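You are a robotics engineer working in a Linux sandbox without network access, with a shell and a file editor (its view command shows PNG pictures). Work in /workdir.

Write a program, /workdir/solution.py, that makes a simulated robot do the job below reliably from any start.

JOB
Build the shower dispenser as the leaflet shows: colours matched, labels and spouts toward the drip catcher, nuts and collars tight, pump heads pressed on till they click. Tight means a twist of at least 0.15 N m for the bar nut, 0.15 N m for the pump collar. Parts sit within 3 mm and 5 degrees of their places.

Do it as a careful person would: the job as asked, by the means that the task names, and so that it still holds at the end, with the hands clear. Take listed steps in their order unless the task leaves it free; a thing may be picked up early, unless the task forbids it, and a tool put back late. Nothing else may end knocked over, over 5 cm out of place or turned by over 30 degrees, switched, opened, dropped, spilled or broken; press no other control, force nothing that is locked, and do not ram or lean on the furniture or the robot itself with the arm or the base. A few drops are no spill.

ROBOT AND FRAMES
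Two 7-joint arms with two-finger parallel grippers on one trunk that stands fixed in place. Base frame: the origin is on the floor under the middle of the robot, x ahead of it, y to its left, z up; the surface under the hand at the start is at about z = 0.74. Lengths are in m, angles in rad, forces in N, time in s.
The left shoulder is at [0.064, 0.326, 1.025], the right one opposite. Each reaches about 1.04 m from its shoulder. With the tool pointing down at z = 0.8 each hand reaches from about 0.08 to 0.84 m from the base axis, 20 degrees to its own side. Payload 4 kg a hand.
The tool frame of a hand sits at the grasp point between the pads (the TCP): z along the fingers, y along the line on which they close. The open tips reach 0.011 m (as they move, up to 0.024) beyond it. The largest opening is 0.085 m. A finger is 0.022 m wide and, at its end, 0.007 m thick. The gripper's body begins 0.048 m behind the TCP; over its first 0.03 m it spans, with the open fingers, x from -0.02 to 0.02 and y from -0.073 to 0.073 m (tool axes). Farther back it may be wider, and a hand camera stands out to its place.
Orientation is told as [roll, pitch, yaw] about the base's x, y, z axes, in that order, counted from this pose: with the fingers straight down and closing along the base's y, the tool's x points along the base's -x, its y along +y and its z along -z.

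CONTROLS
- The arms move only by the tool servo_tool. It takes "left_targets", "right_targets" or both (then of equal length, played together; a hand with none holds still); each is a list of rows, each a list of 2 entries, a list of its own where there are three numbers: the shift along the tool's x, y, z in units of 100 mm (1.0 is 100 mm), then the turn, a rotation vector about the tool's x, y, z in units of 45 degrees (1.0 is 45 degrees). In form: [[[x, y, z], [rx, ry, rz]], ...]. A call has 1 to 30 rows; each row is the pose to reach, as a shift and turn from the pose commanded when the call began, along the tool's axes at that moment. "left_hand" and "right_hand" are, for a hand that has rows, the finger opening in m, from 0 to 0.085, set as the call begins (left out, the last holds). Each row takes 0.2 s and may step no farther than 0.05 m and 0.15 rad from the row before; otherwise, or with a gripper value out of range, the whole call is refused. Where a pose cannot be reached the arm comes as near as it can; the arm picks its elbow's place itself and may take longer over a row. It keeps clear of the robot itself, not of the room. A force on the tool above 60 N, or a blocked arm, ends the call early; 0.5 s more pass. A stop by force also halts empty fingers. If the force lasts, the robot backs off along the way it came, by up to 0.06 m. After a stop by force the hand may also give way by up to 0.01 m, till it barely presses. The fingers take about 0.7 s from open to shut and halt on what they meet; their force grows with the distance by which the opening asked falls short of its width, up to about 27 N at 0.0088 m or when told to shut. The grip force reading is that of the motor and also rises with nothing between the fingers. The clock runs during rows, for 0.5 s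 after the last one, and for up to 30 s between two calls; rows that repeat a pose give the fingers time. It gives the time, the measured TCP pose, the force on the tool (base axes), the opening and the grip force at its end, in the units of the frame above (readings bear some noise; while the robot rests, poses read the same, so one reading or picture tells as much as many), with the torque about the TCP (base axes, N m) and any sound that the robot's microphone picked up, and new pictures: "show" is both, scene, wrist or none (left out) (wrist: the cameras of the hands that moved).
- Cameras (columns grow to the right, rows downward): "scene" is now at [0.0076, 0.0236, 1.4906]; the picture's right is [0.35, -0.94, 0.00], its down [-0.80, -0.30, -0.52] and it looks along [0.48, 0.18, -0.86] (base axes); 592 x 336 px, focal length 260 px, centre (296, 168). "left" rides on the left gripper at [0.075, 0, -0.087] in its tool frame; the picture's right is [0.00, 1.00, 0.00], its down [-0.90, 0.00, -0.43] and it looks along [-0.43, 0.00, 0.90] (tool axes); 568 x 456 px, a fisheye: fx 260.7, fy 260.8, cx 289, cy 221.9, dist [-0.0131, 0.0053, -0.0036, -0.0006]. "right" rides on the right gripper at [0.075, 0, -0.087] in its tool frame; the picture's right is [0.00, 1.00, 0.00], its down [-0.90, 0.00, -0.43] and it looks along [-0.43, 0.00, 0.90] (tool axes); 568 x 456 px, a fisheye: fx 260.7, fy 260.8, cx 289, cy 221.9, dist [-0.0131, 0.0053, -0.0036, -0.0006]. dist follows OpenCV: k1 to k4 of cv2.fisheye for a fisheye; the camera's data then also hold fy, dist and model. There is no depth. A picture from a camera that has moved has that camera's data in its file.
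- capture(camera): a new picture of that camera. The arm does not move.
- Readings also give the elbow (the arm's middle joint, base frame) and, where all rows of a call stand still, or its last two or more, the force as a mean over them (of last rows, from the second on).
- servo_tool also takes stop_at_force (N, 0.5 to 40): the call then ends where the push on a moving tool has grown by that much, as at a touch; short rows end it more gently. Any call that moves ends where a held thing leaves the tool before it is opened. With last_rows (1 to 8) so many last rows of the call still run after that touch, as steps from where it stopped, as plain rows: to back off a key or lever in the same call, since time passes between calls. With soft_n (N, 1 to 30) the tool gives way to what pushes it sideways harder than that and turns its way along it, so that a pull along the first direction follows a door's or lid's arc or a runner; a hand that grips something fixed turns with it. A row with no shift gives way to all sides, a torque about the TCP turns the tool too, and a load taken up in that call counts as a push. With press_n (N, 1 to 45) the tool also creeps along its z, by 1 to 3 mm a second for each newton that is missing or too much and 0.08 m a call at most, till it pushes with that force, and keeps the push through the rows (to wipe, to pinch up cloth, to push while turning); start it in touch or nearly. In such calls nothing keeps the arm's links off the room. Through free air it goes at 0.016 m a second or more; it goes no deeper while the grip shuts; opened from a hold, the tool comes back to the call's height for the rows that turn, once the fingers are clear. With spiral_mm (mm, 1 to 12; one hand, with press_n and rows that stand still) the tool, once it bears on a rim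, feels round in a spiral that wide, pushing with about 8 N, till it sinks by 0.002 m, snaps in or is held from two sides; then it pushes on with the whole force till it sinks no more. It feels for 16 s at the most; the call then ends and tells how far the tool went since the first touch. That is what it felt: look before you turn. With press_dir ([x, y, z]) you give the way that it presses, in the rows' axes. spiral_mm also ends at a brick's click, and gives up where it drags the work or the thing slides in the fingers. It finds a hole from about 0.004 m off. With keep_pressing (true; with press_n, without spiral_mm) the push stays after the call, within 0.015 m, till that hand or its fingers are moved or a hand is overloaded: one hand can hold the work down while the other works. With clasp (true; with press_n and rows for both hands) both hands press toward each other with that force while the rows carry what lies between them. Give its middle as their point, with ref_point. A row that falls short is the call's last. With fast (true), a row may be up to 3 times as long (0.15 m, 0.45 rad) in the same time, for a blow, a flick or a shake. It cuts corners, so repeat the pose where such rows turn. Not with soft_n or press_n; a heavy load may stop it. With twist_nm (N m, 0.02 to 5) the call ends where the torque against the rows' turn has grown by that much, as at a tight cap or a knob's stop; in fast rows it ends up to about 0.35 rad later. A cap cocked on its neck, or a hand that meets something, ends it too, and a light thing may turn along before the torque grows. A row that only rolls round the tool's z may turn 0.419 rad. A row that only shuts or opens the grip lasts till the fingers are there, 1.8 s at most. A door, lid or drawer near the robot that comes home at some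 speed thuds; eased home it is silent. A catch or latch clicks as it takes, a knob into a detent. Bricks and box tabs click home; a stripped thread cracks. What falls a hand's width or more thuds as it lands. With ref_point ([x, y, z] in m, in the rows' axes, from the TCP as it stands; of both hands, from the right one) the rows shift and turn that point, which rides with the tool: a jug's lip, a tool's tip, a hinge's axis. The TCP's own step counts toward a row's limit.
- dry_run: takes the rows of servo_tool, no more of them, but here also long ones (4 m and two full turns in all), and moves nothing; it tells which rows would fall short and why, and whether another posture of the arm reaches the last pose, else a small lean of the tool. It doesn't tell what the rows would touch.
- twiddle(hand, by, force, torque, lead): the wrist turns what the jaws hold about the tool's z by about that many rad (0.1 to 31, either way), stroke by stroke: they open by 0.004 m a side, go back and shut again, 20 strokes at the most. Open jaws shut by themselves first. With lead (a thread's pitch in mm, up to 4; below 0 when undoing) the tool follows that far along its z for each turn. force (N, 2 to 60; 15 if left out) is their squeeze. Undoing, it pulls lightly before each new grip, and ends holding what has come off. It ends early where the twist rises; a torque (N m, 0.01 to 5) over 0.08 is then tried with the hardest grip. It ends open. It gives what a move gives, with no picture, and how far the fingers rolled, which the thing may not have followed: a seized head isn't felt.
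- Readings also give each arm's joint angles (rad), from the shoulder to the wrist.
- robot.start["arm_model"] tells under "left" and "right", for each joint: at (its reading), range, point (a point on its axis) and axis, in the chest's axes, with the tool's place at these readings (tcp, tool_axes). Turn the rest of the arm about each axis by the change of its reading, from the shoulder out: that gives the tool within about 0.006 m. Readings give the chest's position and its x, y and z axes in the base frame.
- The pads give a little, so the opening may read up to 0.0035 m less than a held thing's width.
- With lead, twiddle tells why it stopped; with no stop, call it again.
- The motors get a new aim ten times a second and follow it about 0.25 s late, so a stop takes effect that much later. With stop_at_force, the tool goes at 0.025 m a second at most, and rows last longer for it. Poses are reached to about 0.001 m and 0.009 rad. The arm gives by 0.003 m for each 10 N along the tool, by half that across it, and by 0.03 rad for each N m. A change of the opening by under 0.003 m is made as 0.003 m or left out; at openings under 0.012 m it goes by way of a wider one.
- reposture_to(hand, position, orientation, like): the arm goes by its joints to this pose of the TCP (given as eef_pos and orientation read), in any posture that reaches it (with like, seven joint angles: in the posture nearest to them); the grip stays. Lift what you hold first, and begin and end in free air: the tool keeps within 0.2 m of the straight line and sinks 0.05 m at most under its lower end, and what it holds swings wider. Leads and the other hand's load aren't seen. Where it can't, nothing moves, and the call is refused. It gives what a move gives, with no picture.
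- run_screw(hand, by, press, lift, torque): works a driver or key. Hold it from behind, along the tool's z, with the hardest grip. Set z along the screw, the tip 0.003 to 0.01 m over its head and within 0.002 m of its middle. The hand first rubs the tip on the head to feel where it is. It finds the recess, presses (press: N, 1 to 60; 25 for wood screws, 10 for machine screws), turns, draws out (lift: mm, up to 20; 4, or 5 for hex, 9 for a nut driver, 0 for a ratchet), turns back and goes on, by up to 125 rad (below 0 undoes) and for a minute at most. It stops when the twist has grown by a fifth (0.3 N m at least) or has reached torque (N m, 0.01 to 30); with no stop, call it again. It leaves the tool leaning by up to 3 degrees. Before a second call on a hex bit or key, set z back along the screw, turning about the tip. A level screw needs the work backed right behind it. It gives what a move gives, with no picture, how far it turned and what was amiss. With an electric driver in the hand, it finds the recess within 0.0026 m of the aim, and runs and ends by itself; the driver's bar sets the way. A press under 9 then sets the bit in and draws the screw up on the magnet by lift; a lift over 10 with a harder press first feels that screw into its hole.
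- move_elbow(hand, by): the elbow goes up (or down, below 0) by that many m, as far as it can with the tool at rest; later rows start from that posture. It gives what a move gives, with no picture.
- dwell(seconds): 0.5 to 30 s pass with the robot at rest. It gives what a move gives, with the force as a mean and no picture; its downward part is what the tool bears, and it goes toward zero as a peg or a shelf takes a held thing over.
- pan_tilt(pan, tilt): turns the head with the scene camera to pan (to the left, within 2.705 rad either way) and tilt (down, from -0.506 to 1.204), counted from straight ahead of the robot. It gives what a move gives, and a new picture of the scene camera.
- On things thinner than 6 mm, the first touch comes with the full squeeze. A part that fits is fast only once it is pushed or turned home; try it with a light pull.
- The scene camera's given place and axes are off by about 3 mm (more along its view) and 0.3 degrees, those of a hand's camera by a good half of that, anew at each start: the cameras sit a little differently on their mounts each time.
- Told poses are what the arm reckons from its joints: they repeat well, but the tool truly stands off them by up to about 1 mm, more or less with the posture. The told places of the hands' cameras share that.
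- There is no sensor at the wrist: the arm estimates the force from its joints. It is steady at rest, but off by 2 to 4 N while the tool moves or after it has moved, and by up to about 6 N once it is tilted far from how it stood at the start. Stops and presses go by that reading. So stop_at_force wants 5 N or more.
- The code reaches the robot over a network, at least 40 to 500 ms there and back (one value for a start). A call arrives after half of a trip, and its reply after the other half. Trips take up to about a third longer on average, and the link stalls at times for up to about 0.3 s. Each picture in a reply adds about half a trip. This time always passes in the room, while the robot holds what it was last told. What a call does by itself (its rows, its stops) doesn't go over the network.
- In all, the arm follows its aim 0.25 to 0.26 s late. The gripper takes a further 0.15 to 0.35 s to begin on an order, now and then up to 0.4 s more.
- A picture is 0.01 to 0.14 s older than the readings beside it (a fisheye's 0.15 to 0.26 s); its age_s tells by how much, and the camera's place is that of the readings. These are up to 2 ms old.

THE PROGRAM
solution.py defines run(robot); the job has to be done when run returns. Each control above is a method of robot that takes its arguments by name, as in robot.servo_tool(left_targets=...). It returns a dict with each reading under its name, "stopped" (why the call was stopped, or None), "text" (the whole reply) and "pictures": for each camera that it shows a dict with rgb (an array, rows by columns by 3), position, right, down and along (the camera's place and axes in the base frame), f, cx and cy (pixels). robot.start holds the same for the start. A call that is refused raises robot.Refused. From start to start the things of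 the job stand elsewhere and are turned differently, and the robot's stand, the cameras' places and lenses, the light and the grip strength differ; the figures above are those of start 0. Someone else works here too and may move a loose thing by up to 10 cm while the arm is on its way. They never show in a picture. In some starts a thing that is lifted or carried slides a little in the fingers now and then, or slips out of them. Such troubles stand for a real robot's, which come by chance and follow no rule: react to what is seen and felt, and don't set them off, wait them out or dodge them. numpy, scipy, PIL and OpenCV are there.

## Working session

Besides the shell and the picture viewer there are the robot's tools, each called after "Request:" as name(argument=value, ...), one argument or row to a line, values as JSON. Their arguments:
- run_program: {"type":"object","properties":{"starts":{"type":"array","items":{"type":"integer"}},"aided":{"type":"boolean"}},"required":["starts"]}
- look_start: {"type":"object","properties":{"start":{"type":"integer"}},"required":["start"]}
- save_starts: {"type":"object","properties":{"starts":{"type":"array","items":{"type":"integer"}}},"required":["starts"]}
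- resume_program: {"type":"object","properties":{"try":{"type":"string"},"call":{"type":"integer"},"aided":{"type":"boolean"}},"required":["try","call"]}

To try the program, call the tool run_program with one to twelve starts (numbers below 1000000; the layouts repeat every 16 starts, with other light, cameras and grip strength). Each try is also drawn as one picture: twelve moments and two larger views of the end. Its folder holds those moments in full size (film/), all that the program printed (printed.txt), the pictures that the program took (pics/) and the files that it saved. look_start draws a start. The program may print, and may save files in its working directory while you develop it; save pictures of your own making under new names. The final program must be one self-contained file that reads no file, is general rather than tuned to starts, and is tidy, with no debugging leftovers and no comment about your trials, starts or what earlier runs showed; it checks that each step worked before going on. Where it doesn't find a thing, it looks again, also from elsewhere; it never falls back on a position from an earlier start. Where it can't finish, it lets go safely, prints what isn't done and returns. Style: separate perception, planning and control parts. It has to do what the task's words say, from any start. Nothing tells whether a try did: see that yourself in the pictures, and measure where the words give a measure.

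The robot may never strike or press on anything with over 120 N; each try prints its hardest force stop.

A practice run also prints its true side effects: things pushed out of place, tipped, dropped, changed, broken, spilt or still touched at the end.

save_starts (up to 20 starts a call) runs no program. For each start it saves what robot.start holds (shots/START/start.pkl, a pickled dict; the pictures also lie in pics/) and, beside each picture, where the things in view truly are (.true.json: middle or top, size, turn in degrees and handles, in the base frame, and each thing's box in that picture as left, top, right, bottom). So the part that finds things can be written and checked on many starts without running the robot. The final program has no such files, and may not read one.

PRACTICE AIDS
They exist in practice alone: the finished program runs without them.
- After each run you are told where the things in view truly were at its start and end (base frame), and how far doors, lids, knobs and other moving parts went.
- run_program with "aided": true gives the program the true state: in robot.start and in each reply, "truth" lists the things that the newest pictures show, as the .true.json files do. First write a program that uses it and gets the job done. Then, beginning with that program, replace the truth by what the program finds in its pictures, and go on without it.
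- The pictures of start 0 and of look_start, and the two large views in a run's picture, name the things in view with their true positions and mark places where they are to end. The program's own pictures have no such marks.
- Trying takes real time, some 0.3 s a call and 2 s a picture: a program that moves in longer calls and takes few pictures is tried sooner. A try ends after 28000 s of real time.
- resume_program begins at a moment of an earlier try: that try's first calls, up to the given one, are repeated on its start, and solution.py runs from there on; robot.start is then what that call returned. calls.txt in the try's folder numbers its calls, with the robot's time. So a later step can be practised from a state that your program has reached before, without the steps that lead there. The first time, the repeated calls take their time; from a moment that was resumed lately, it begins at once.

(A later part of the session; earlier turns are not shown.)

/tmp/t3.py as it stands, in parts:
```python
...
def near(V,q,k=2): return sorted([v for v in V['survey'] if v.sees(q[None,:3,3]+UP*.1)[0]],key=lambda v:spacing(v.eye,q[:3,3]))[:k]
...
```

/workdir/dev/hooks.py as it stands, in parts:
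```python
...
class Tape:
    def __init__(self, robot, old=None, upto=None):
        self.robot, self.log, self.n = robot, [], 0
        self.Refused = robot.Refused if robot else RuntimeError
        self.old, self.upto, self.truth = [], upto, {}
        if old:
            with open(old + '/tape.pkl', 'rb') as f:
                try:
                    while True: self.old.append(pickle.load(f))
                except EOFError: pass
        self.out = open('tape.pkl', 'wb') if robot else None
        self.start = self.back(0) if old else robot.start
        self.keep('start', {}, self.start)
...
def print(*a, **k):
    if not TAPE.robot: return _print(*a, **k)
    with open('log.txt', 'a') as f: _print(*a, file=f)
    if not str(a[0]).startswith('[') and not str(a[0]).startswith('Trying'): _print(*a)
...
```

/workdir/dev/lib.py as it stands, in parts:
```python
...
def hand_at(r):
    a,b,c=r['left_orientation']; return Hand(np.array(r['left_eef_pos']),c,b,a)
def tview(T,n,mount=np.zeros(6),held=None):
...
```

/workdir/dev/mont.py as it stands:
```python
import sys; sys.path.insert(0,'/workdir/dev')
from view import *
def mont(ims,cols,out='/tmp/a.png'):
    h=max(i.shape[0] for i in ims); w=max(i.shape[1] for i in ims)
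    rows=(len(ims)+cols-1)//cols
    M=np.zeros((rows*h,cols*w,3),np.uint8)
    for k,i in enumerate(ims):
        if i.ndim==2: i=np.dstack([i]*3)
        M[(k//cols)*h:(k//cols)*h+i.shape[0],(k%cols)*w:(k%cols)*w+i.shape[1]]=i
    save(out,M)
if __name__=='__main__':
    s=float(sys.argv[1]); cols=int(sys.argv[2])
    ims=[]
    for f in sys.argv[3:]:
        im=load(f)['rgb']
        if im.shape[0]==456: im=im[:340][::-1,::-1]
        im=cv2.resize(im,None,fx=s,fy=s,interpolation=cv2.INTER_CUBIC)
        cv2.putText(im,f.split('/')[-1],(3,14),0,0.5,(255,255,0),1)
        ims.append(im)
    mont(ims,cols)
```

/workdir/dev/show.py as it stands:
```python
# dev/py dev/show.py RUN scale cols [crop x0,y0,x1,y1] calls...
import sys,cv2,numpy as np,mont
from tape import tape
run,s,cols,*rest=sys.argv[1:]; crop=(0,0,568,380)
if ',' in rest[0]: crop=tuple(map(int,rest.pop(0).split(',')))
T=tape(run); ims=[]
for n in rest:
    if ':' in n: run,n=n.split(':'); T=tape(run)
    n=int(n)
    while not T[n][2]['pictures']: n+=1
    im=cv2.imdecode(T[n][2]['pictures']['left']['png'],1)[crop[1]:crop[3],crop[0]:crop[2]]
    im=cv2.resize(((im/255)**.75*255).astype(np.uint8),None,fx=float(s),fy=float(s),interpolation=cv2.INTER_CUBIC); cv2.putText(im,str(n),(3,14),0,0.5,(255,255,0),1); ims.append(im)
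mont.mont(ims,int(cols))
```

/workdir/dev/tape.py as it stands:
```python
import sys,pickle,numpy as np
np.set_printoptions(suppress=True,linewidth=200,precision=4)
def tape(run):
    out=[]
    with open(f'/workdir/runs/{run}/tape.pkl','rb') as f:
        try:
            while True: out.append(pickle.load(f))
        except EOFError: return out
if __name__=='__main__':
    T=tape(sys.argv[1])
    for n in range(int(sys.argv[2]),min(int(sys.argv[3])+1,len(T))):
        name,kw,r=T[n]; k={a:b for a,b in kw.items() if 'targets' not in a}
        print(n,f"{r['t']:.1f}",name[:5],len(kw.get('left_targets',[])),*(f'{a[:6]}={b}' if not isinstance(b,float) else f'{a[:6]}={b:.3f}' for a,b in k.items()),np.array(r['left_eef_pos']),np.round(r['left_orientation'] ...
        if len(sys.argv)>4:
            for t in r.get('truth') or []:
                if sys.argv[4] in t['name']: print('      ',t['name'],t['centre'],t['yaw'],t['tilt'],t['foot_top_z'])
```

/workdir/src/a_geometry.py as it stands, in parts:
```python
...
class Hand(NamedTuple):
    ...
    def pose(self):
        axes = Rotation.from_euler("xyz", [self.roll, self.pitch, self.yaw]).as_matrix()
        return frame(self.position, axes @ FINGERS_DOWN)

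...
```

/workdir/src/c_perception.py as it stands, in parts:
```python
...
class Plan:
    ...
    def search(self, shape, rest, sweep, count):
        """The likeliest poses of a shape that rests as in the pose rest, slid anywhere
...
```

```bash
cd /workdir && cat > /tmp/x.py <<'E'
from lib import *
import re,os,collections
C=collections.Counter(); near=[]
for d in sorted(glob.glob('/workdir/runs/0[23]*_start*')):
    run=os.path.basename(d)
    if not os.path.exists(d+'/tape.pkl') or run[:3]<'023': continue
    T=tape(run); seen=set()
    for n,(name,kw,r) in enumerate(T):
        if 'left_eef_pos' not in r: continue
        h=hand_at(r); w=h.position-0.31*h.pose[:3,2]
        dl=np.hypot(w[0]-0.064,w[2]-1.025)
        m=re.search(r'left hand out of reach.*',r.get('text',''))
        if m:
            why=re.sub(r'[\d.]+','#',m.group(0))[50:]
            if why not in seen: print(run,n,w.round(3),round(dl,3),m.group(0)[50:200])
            seen.add(why)
        elif w[1]<0.15 and n>3: near.append((dl,run,n,w.round(3)))
near.sort(key=lambda x:x[0])
for x in near[:25]: print(x)
E
dev/py /tmp/x.py
```

```text
027_start56 55 [0.229 0.162 1.257] 0.285 rm can: row 4 (row 4: the arm would meet the robot's body; short by 0.004 m and 0.017 rad)
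028_start57 44 [0.264 0.402 1.117] 0.22 rm can: row 6 (row 6: joint 4 at its end (1 is at the shoulder); short by 0.027 m and 0.14 rad)
029_start111 99 [0.219 0.262 1.183] 0.221 rm can: row 8 (row 8: joint 4 at its end (1 is at the shoulder); short by 0.006 m and 0.087 rad)
030_start102 317 [0.676 0.486 1.206] 0.638 rm can: row 20 (row 20: joint 6, 7 at its end (1 is at the shoulder); short by 0.002 m and 0.087 rad)
031_start114 443 [0.67  0.094 1.32 ] 0.674 rm can: row 4 (row 4: joint 6 at its end (1 is at the shoulder); short by 0.018 m and 0.0 rad)
032_start130 524 [0.646 0.093 1.361] 0.672 rm can: row 5 (row 5: joint 6 at its end (1 is at the shoulder); short by 0.023 m and 0.035 rad)
032_start136 223 [ 0.055 -0.269  1.099] 0.075 rm can: row 17 (row 17: the arm would meet the other arm; short by 0.006 m and 0.087 rad)
(np.float64(0.0789623742928878), '028_start48', 734, array([-0.009, -0.125,  0.995]))
(np.float64(0.07919527115223067), '028_start48', 733, array([-0.009, -0.124,  0.994]))
(np.float64(0.09468500610940865), '028_start48', 735, array([-0.009, -0.124,  0.964]))
(np.float64(0.09479280799052087), '028_start48', 736, array([-0.009, -0.125,  0.964]))
(np.float64(0.11548044318317416), '028_start48', 732, array([-0.009, -0.125,  1.114]))
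(np.float64(0.14106299250243473), '028_start48', 737, array([-0.009, -0.124,  1.146]))
(np.float64(0.14203924383160094), '030_start108', 481, array([0.198, 0.002, 1.073]))
(np.float64(0.14436328835141263), '030_start108', 475, array([0.2  , 0.002, 1.074]))
(np.float64(0.14813399237558175), '030_start108', 476, array([0.199, 0.002, 0.965]))
(np.float64(0.14836787405163193), '030_start108', 477, array([0.2  , 0.002, 0.965]))
(np.float64(0.15098890159169204), '032_start130', 103, array([0.205, 0.049, 0.972]))
(np.float64(0.1512711305077095), '032_start130', 104, array([0.206, 0.049, 0.972]))
(np.float64(0.1520379963516647), '028_start48', 721, array([ 0.178, -0.091,  1.126]))
(np.float64(0.15223666431786045), '028_start48', 722, array([ 0.178, -0.091,  1.126]))
(np.float64(0.15357143920098978), '032_start130', 102, array([0.206, 0.049, 1.084]))
(np.float64(0.1605420073335536), '030_start108', 479, array([0.197, 0.001, 0.935]))
(np.float64(0.16054316376264768), '030_start108', 480, array([0.197, 0.001, 0.934]))
(np.float64(0.16247284891207775), '030_start108', 478, array([0.199, 0.001, 0.935]))
(np.float64(0.16383738376784043), '032_start130', 106, array([0.205, 0.049, 0.942]))
(np.float64(0.16428985272215135), '032_start130', 105, array([0.205, 0.049, 0.941]))
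(np.float64(0.16500227758329644), '030_start108', 504, array([0.222, 0.028, 1.073]))
(np.float64(0.16631729125740574), '032_start136', 349, array([ 0.139, -0.277,  1.174]))
(np.float64(0.1664681318359903), '030_start108', 498, array([0.223, 0.027, 1.074]))
(np.float64(0.16685342990949312), '032_start136', 386, array([ 0.139, -0.278,  1.174]))
(np.float64(0.1699781437298089), '030_start108', 500, array([0.223, 0.028, 0.964]))
```

```bash
cd /workdir && dev/rs 032_start139 220 | tail -50; python3 dev/tape.py 032_start139 445 464 collar | cut -c1-200
```

```text
[41] ~spiral [0.000, 0.000, -0.000]
[112] ~ servo_tool thud stopped in row 4 (left hand): the held thing left the tool; the commanded pose is now the measured one -1.9
[113] ~ servo_tool None stopped in row 1 (left hand): the held thing left the tool; the commanded pose is now the measured one -2.0
TA stopped in row 1 (left hand): the held thing left the tool; the commanded pose is now the measured one.
[127] fallen? 4 bar ['[0.489 0.555 0.754] tilt 9 score 0.91 seen 2.32', '[0.487 0.627 0.752] tilt 9 score 0.63 seen 2.33'] [([0.488, 0.554, 0.755], 9)]
[360] ~ servo_tool thud stopped in row 8 (left hand): the held thing left the tool; the commanded pose is now the measured one -1.1
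[369] fallen? 9 collar ['[0.718 0.084 0.756] tilt 86 score 0.55 seen 3.63', '[0.671 0.061 0.758] tilt 91 score 0.47 seen 1.50'] [([0.471, 0.288, 0.876], 0)]
[384] fallen? 4 collar ['[0.717 0.084 0.757] tilt 90 score 0.69 seen 3.25'] []
[387] grasp cost 25.9 span 0.033 slack 0.012  [ 3. -23.2 19.6]
[397] put down at [0.612 0.655 0.761] tilt 90 pitch 0.29 F [-0.8 -1.6 -2.3]
[413] fallen? 4 collar ['[0.608 0.647 0.76 ] tilt 90 score 0.63 seen 3.25'] []
[416] grasp cost 11.9 span 0.033 slack 0.020  [-0. -8. 25.5]
[426] put down at [0.516 0.604 0.745 ] tilt 0 pitch -0.70 F [-0.4 -3.6 -0.9]
[442] fallen? 4 collar ['[0.517 0.606 0.753] tilt 1 score 0.74 seen 3.25'] []
TA the collar isn't where it was.
[462] ~spiral [0.002, 0.001, -0.000]
TA the collar doesn't go onto its seat.
[473] ~spiral [0.002, -0.002, 0.000]
TA the collar doesn't go onto its seat.
[481] put down at [0.517 0.605 0.744 ] tilt 0 pitch 0.01 F [-0.6 -1.8 -1.6]
TA the collar isn't where it was.
[501] ~spiral [0.001, 0.002, 0.000]
TA the collar doesn't go onto its seat.
[509] ~spiral [0.002, 0.000, 0.000]
TA the collar doesn't go onto its seat.
[517] put down at [0.517 0.606 0.744 ] tilt 0 pitch -0.00 F [ 0.2 -2.6 0. ]
TA the collar isn't where it was.
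[537] ~spiral [-0.002, 0.001, 0.0]
TA the collar doesn't go onto its seat.
[546] ~spiral [0.002, 0.000, 0.000]
TA the collar doesn't go onto its seat.
[554] put down at [0.519 0.607 0.744 ] tilt 0 pitch -0.01 F [ 1.3 -1.3 0.2]
TA the collar isn't where it was.
[574] ~spiral [0.001, 0.000, 0.000]
Stopped: the collar doesn't go onto its seat. Not done: collar, pump head, pump head, pump head.
[582] put down at [0.519 0.608 0.744 ] tilt 0 pitch -0.00 F [-1.1 -3.7 -2. ]
[583] END
445 1657.3 servo 2 left_h=0.045 [0.518  0.6059 0.9115] [-0.  -2.5] w 0.0452 F [-0.5 -2.4  1.3]  
       pump collar [0.471, 0.288, 0.876] -83.0 0 [0.867, 0.885]
446 1663.7 servo 29 stop_a=6.000 [0.5163 0.6055 0.7961] [-0.  -2.5] w 0.0452 F [ 1.7 -1.7 -0.4]  
       pump collar [0.471, 0.288, 0.876] -83.0 0 [0.867, 0.885]
447 1664.9 servo 3 show=wrist [0.5172 0.606  0.7971] [ 0.  -2.5] w 0.0452 F [ 0.9 -0.8 -0.5]  
       pump collar [0.471, 0.288, 0.876] -83.0 0 [0.867, 0.885]
448 1666.6 servo 3 [0.517  0.6055 0.9121] [ 0.  -2.5] w 0.0452 F [ 0.3 -2.8 -1.8]  
       pump collar [0.471, 0.288, 0.876] -83.0 0 [0.867, 0.885]
449 1668.0 servo 4 show=wrist left_h=0.045 [0.4525 0.567  0.9114] [ 0.  -2.6] w 0.0452 F [ 2.1 -2.3 -2. ]  
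       pump collar [0.471, 0.288, 0.876] -83.0 0 [0.867, 0.885]
450 1672.0 servo 11 left_h=0.045 [0.5173 0.606  0.9115] [0.   2.22] w 0.0452 F [-0.2 -2.9 -1.2]  
       pump collar [0.471, 0.288, 0.876] -83.0 0 [0.867, 0.885]
451 1678.4 servo 29 stop_a=6.000 [0.5169 0.6056 0.7972] [0.   2.22] w 0.0452 F [ 1.9 -1.4 -0.2]  
       pump collar [0.471, 0.288, 0.876] -83.0 0 [0.867, 0.885]
452 1679.6 servo 3 show=wrist [0.5169 0.6057 0.7973] [0.   2.22] w 0.0452 F [ 1.8 -1.7 -0.2]  
       pump collar [0.471, 0.288, 0.876] -83.0 0 [0.867, 0.885]
453 1680.5 servo 1 [0.5169 0.6056 0.7973] [0.   2.22] w 0.0452 F [ 1.8 -1.8 -0.2]  
       pump collar [0.471, 0.288, 0.876] -83.0 0 [0.867, 0.885]
454 1682.5 servo 7 stop_a=6.000 [0.5169 0.6058 0.7705] [0.   2.22] w 0.0452 F [ 0.9 -0.1 -2.6]  
       pump collar [0.471, 0.288, 0.876] -83.0 0 [0.867, 0.885]
455 1684.7 servo 5 left_h=0.000 [0.517  0.6059 0.7709] [0.   2.22] w 0.0328 F [ 1.  0. -2.]  
       pump collar [0.471, 0.288, 0.876] -83.0 0 [0.867, 0.885]
456 1686.9 servo 5 [0.517  0.6059 0.9482] [0.   2.22] w 0.0328 F [-0.1 -2.3  0.7]  
       pump collar [0.471, 0.288, 0.876] -83.0 0 [0.867, 0.885]
457 1689.5 servo 10 show=wrist [0.5382 0.3234 0.948 ] [0.   3.09] w 0.0328 F [ 0.4 -2.4 -1.4]  
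       pump collar [0.471, 0.288, 0.876] -83.0 0 [0.867, 0.885]
458 1691.2 servo 4 show=wrist [0.6126 0.3196 0.9603] [0.  3.1] w 0.0328 F [-0.5 -1.8 -2.6]  
       pump collar [0.471, 0.288, 0.876] -83.0 0 [0.867, 0.885]
459 1693.1 servo 1 [0.6138 0.32   0.9408] [0.  3.1] w 0.0328 F [ 0.1 -1.7  0.3]  
       pump collar [0.471, 0.288, 0.876] -83.0 0 [0.867, 0.885]
460 1697.0 servo 18 stop_a=6.000 [0.6133 0.3199 0.9085] [0.  3.1] w 0.0328 F [ 0.5 -3.1  1.1]  row 17 : the force on the tool changed by as muc
       pump collar [0.471, 0.288, 0.876] -83.0 0 [0.867, 0.885]
461 1698.3 servo 5 stop_a=6.000 [0.6134 0.3199 0.9085] [0.  3.1] w 0.0328 F [ 0.6 -2.9  0.2]  row 4 : the force on the tool changed by as much
       pump collar [0.471, 0.288, 0.876] -83.0 0 [0.867, 0.885]
462 1715.5 servo 2 press_=8 spiral=2.500 press_=[np.float64(-0.0019168055771822986), np.float64(8.146092171783007e-05), np.float64(0.9999981596085552)] [0.6156 0.3209 0.9085] [0.   3.11] w 0.0324 F [-
       pump collar [0.471, 0.288, 0.876] -83.0 0 [0.867, 0.885]
463 1716.8 servo 5 stop_a=6.000 [0.616  0.3197 0.9084] [0.01 3.1 ] w 0.0324 F [-2.  -2.8 -1.5]  row 3 : the force on the tool changed by as much
       pump collar [0.471, 0.288, 0.876] -83.0 0 [0.867, 0.885]
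464 1718.2 servo 1 [0.6159 0.3195 0.9478] [0.  3.1] w 0.0324 F [-0.8 -3.3 -0.2]  
       pump collar [0.471, 0.288, 0.876] -83.0 0 [0.867, 0.885]
```

```bash
cd /workdir && dev/py dev/show.py 032_start139 1 3 84,60,484,380 436 440 442 447 452 458; cat src/b_kit.py
```

```text
# =============================================================================
# The kit. Each shape has its origin at the middle of its foot, its length
# along x and its front (label, spout, the stand's catcher side) toward -y.
# =============================================================================

TABLE = 0.740
TRAY = TABLE + 0.004
POCKETS = (-0.072, 0.0, 0.072)
POSTS = (-0.122, 0.122)
RACK_HOLES = tuple((x, 0, 0.004) for x in (-0.070, 0.0, 0.070))

WIDE_TRAY = basin(0.299, 0.279, 0.009, 0.008)
SQUARE_TRAY = basin(0.278, 0.278, 0.009, 0.008)
STAND = Shape([Block(0.2735, 0.1255, 0, 0.0105, 0.004, y=-0.027),
               Block(0.204, 0.060, 0.012, 0.025, sharp=False,
                     holes=tuple((x, 0.026) for x in POCKETS)),
               *(disc(0.006, 0.012, 0.109, x=x, sharp=False) for x in POSTS),
               *(disc(0.003, 0.109, 0.129, x=x) for x in POSTS)],
              [arc([x, 0, 0.0123], 0.016, 0) for x in POCKETS])
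DOTS = STAND.showing(*STAND.drawn)
RACK = Shape([Block(0.210, 0.032, 0.099, 0.103),
              *(Block(0.006, 0.032, 0, 0.099, x=x, sharp=False) for x in (-0.102, 0.102))],
             period=np.pi)
PEG_ROW = Shape([disc(0.0035, 0, 0.010, x=x, y=0.064, sharp=False)     # in the rack's frame
                 for x in (-0.0675, -0.0025, 0.0625)])
CATCHER = basin(0.200, 0.034, 0.018, 0.005)
FLASK = Shape([Block(0.050, 0.050, 0, 0.089, 0.008),
               Block(0.040, 0.040, 0.089, 0.096, 0.008, sharp=False),
               disc(0.012, 0.096, 0.128, 0.0094)], period=TURN / 4)
BAR = Shape([Block(0.2675, 0.044, 0, 0.008, 0.001,
                   holes=(*((x, 0.0142) for x in POCKETS), *((x, 0.0037) for x in POSTS)))],
            period=np.pi)
NUT = Shape([disc(0.007, 0, 0.003, sharp=False), disc(0.0121, 0.003, 0.013, 0.0035)], period=0)
RING = Shape([disc(0.0185, 0, 0.008, 0.0135)], period=0)
CORE = Shape([disc(0.0027, 0, 0.077, sharp=False), disc(0.008, 0.077, 0.100, sharp=False),
              disc(0.0125, 0.100, 0.1018), disc(0.0063, 0.1018, 0.1168),
              disc(0.003, 0.1168, 0.129)], period=0)
COLLAR = Shape([disc(0.0166, 0, 0.018, 0.0074, sharp=False)],
               [arc([0, 0, 0.018], 0.0166, 0.018), arc([0, 0, 0.018], 0.0074, 0)], period=0)
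HEAD = Shape([disc(0.006, 0, 0.0125, sharp=False), disc(0.0114, 0.0125, 0.021, sharp=False),
              disc(0.0121, 0.021, 0.023), Block(0.008, 0.042, 0.014, 0.0195, y=-0.031, sharp=False)],
             [arc([0, 0, 0], 0.006, 0), arc([0, 0, 0.0125], 0.0114, 0),
              segment([-0.0058, -0.0125, 0.0205], [-0.0039, -0.0520, 0.0200], 0.006),
              segment([-0.0039, -0.0520, 0.0200], [0.0039, -0.0520, 0.0200], 0.006),
              segment([0.0039, -0.0520, 0.0200], [0.0058, -0.0125, 0.0205], 0.006)])

# How parts look to the camera of the hand that holds them, from the side of +x.
HELD_FLASK = FLASK.showing(Block(0.050, 0.050, 0, 0, 0.008).rim(), flanks(0.0203, 0.0243, 0.006, 0.08),
                           disc(0.012, 0.128, 0.128, 0.0094).rim(), flanks(0.002, 0.012, 0.108, 0.126),
                           *(arc([-0.017, y, 0.090], 0.008, 0, start, TURN / 4)
                             for y, start in ((0.017, TURN / 4), (-0.017, TURN / 2))))
HELD_CORE = CORE.showing(CORE.edges, flanks(0, 0.0027, 0, 0.077), arc([0, 0, 0], 0.0027, 0),
                         flanks(0.001, 0.008, 0.079, 0.100), arc([0, 0, 0.077], 0.008, 0))

FULL_RACK = RACK.with_parts([(CORE, hole) for hole in RACK_HOLES])
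COLOURS = ("orange", "green", "blue")       # in the order of their strongest channel

ACROSS, ANY_YAW = (0, np.pi), tuple(np.arange(24) * TURN / 24)
BESIDE_SPOUT = tuple(side * TURN / 4 + skew for side in (1, -1) for skew in (0, 0.6, -0.6))
ALL_ROUND = tuple(heading(yaw) for yaw in ANY_YAW)
ENDS, SIDES = ALL_ROUND[::12], ALL_ROUND[6::12]


def any_way(period):
    """Tilts and spins that cover all the ways in which a part may lie."""
    return tuple((tilt, spin) for tilt in np.linspace(0, np.pi, 9)
                 for spin in np.linspace(0, period, 1 + int(period * np.sin(tilt) / 0.45), False))


class Rescue(NamedTuple):
    """How a part that has fallen is found, held and set down; all in its own frame."""
    solid: Solid
    lies: tuple                                 # the tilts and spins at which it may lie
    waists: tuple                               # the points over which the pads may close
    closings: tuple = ALL_ROUND                 # the lines on which they may close
    landings: tuple = (UP, *ALL_ROUND, -UP)     # what may point up when it is set down
    two_faced: bool = False                     # whether it is the same upside down
    perches: tuple = (0.117,)                   # the heights on the stand at which it may lie

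    @property
    def small(self):
        return self.solid.radius < 0.04


CATCHER_RESCUE = Rescue(
    Solid([CATCHER.blocks], [CATCHER.edges, Block(0.193, 0.027, 0, 0.018, 0.003).rim()],
          [Block(0.200, 0.034, 0, 0, 0.005).rim()], np.pi),
    any_way(np.pi), tuple((x, 0, 0.009) for x in (0, -0.04, 0.04, -0.08, 0.08)),
    (*SIDES, UP, -UP), (UP, *ENDS, -UP), perches=())
FLASK_RESCUE = Rescue(
    Solid([[Block(0.050, 0.050, 0.005, 0.089, 0.008), Block(0.042, 0.042, 0, 0.096, 0.006)],
           FLASK.blocks[2:]], circles(0.128, 0.012, 0.0094), period=TURN / 4),
    any_way(TURN / 4), ((0, 0, 0.068), (0, 0, 0.080), (0, 0, 0.045)),
    landings=(UP, *ALL_ROUND), perches=(0.025,))
BAR_RESCUE = Rescue(
    Solid([BAR.blocks], [BAR.edges], [BAR.blocks[0]._replace(top=0).rim()], np.pi),
    any_way(np.pi), tuple((x, 0, 0.005) for x in (0, -0.036, 0.036, -0.07, 0.07, -0.1, 0.1)),
    SIDES, (UP,), two_faced=True, perches=(0.115, 0.138))
NUT_RESCUE = Rescue(
    Solid([[block] for block in NUT.blocks], circles(0.013, 0.0121, 0.0035),
          [*circles(0.003, 0.0121), *circles(0, 0.0035), arc([0, 0, 0.003], 0.007, -0.003)], 0),
    any_way(0), ((0, 0, 0.008), (0, 0, 0.013)))
RING_RESCUE = Rescue(
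    Solid([RING.blocks], circles(0.008, 0.0185, 0.0135), circles(0, 0.0185, 0.0135), 0),
    any_way(0)[:5], ((0, 0, 0.005),), landings=(UP, *ALL_ROUND), two_faced=True)
CORE_RESCUE = Rescue(
    Solid([[disc(0.0027, 0, 0.067)], [disc(0.0027, 0.067, 0.068), CORE.blocks[1]],
           *([block] for block in CORE.blocks[2:])], circles(0.1018, 0.0125), circles(0.1, 0.0125), 0),
    tuple((tilt, 0) for tilt in (0, 0.4, 0.8, 1.1, 1.3, 1.47, 1.65, 1.85, 2.1)),
    tuple((0, 0, z) for z in (0.120, 0.086, 0.055, 0.030, 0.012)), landings=ALL_ROUND)
COLLAR_RESCUE = Rescue(
    Solid([COLLAR.blocks], circles(0.018, 0.0166, 0.0074),
          circles(0, 0.0166, 0.014), 0, sunken=circles(0.016, 0.0074)),
    any_way(0), ((0, 0, 0.009), (0, 0, 0.016)))
HEAD_RESCUE = Rescue(
    Solid([HEAD.blocks[:1], [disc(0.0119, 0.0125, 0.024)],
           [Block(0.0116, 0.001, 0.013, 0.0225, y=-0.010), Block(0.0078, 0.001, 0.0142, 0.019, y=-0.052)]],
          circles(0.024, 0.0119), circles(0.0125, 0.0119) + circles(0, 0.006, 0.003)),
    ((0.3, 0), (0, 0), (np.pi, 0), *product((0.8, TURN / 4, 2.35), (1.41, -1.41))),
    tuple((0, y, 0.017) for y in (0, -0.036, -0.052)),
    (*ENDS, *SIDES, UP, -UP), (UP, heading(0.16), heading(np.pi - 0.16), -UP))


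@dataclass(eq=False)
class Kind:
    """How things of one kind are found and, if they are parts, held and fitted."""
    name: str
    shape: Shape
    rests: tuple            # the poses in which it may lie, but for its place and yaw
    rescue: Rescue = None
    span: float = 0.0       # its width between the pads
    tips: float = 0.0       # the height over its foot down to which the fingers go
    grips: tuple = ANY_YAW  # the yaws of the hand, relative to it, that suit it
    seatings: int = 24      # how many ways round it fits its seat
    entry: float = 0.0      # the height over its seat at which it may first touch
    caught: float = 0.0     # from this height over its seat, it drops in by itself
    guide: float = None     # over this height, the stand's edges at the seat guide it
    drive: float = 0.0      # the last stretch, by which it is screwed or pressed on
    lead: float = 0.0       # its thread's pitch
    paint: tuple = None     # the radius and height at which its colour shows
    stations: tuple = (0,)  # where along its length it may be held
    dip: float = 0.0        # how much lower than its tip a leaning finger's corner may go
    held: Shape = None      # its look in the hand, where that differs
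    play: float = 0.003     # how far it may tilt as the pads close on it
    spins: tuple = (0,)     # by how much they may roll it round

    @property
    def long(self):
        return self.shape.period == np.pi


def resting(*heights, tilt=0.0):
    return tuple(frame((0, 0, z), turned([tilt, 0, 0])) for z in heights)


CATCHERS = Kind("drip catcher", CATCHER, resting(TRAY), CATCHER_RESCUE, span=0.034, tips=0.009,
                grips=ACROSS, seatings=2, entry=0.008, caught=0.0025,
                stations=(0, -0.021, 0.021, -0.042, 0.042))
FLASKS = Kind("flask", FLASK, resting(TRAY), FLASK_RESCUE, span=0.050, tips=0.071, grips=ANY_YAW[::6],
              seatings=1, entry=0.013, caught=0.008, guide=0.0, paint=(0.019, 0.092), held=HELD_FLASK)
BARS = Kind("bar", BAR, resting(TRAY + 0.012, TRAY), BAR_RESCUE, span=0.044, tips=0.0007,
            grips=ACROSS, seatings=2, entry=0.031, caught=0.012, stations=(0, -0.036, 0.036))
NUTS = Kind("nut", NUT, resting(TRAY), NUT_RESCUE, span=0.024, tips=0.0015,
            entry=0.012, caught=0.003, guide=0.11, drive=0.006, lead=0.001)
RINGS = Kind("ring", RING, resting(TRAY), RING_RESCUE, span=0.037, tips=0.0012,
             entry=0.023, caught=0.012, guide=0.13, paint=(0.016, 0.008))
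CORES = Kind("pump core", CORE, resting(TRAY + 0.004), CORE_RESCUE, span=0.013, tips=0.104,
             entry=0.100, caught=0.015, guide=0.13, held=HELD_CORE)
COLLARS = Kind("collar", COLLAR, resting(TRAY), COLLAR_RESCUE, span=0.033, tips=0.0035,
               entry=0.042, caught=0.005, guide=0.13, drive=0.006, lead=0.002)
HEADS = Kind("pump head", HEAD, resting(TRAY, tilt=0.05) + resting(TRAY + 0.002, tilt=0.3), HEAD_RESCUE,
             span=0.0246, tips=0.0105, grips=BESIDE_SPOUT, seatings=1,
             entry=0.012, caught=0.003, guide=0.15, drive=0.006, dip=0.0075,
             play=0.04, spins=(0, 0.08, -0.08, 0.16, -0.16))
STANDS = Kind("stand", STAND, resting(TABLE))
RACKS = Kind("rack of pump cores", FULL_RACK, resting(TRAY))
PEGS = Kind("pegs of the pump heads", PEG_ROW, resting(TRAY))
SQUARE_TRAYS = Kind("tray under the bar", SQUARE_TRAY, resting(TABLE))
WIDE_TRAYS = Kind("tray under the rack", WIDE_TRAY, resting(TABLE))


@dataclass(eq=False)
class Thing:
    """One thing on the table, and where it was last seen."""
    kind: Kind
    colour: str = None
    pose: np.ndarray = None
    shape: Shape = None
    fallen: bool = False    # whether it may lie any way up
    strayed: bool = False   # whether it may also be far from its pose
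    hunts: int = 0          # how often the whole table has been searched for it

    def __post_init__(self):
        self.shape = self.shape or self.kind.shape

    @property
    def position(self):
        return self.pose[:3, 3]

    @property
    def middle(self):
        return carry(self.pose, self.shape.middle)


class Step(NamedTuple):
    kind: Kind
    seat: tuple             # where its foot ends, in the stand's frame
    colour: str = None

    def __str__(self):
        return f"{self.colour or ''} {self.kind.name}".strip()


def leaflet(dot_colours):
    """The leaflet's steps in their order, given the colours of the stand's dots."""
    columns = list(zip(POCKETS, dot_colours))
    return [Step(CATCHERS, (0, -0.0633, 0.012)),
            *(Step(FLASKS, (x, 0, 0.012), colour) for x, colour in columns),
            Step(BARS, (0, 0, 0.109)),
            *(Step(NUTS, (x, 0, 0.117)) for x in POSTS),
            *(Step(RINGS, (x, 0, 0.117), colour) for x, colour in columns),
            *(Step(CORES, (x, 0, 0.040)) for x in POCKETS),
            *(Step(COLLARS, (x, 0, 0.127)) for x in POCKETS),
            *(Step(HEADS, (x, 0, 0.157)) for x in POCKETS)]


CAMERA = np.array([0.075, 0.0, -0.087])     # in the tool frame


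def tip_reach(opening):
    """How far the fingertips stand beyond the TCP; the fingers swing on links."""
    link = 0.05715
    return 0.011 + np.sqrt(link ** 2 - (opening / 2 - 0.0056) ** 2) - 0.766 * link


def hand_blocks(opening):
    """The gripper and its camera, in the tool frame."""
    tip, half, knuckle = tip_reach(opening), opening / 2, 0.069 - (0.085 - opening) ** 2
    blocks = [Block(0.016, 0.070, -0.055, -0.048), Block(0.040, 0.070, -0.100, -0.055),
              disc(0.040, -0.300, -0.098),
              Block(0.022, 0.040, -0.120, -0.080, x=-0.048),
              Block(0.060, 0.028, -0.125, -0.080, x=0.068),
              Block(0.050, 0.094, -0.170, -0.130, x=0.055)]
    for side in (-1, 1):
        blocks += [Block(0.022, 0.008, tip - 0.038, tip, y=side * (half + 0.004)),
                   Block(0.039, 0.031, tip - 0.062, tip - 0.038, y=side * (half + 0.0155))]
        for outer, back in zip(np.linspace(half + 0.031, knuckle, 4)[1:], (0.053, 0.067, 0.082)):
            blocks.append(Block(0.027, 0.030, -0.092, tip - back, y=side * (outer - 0.015)))
    return blocks
```

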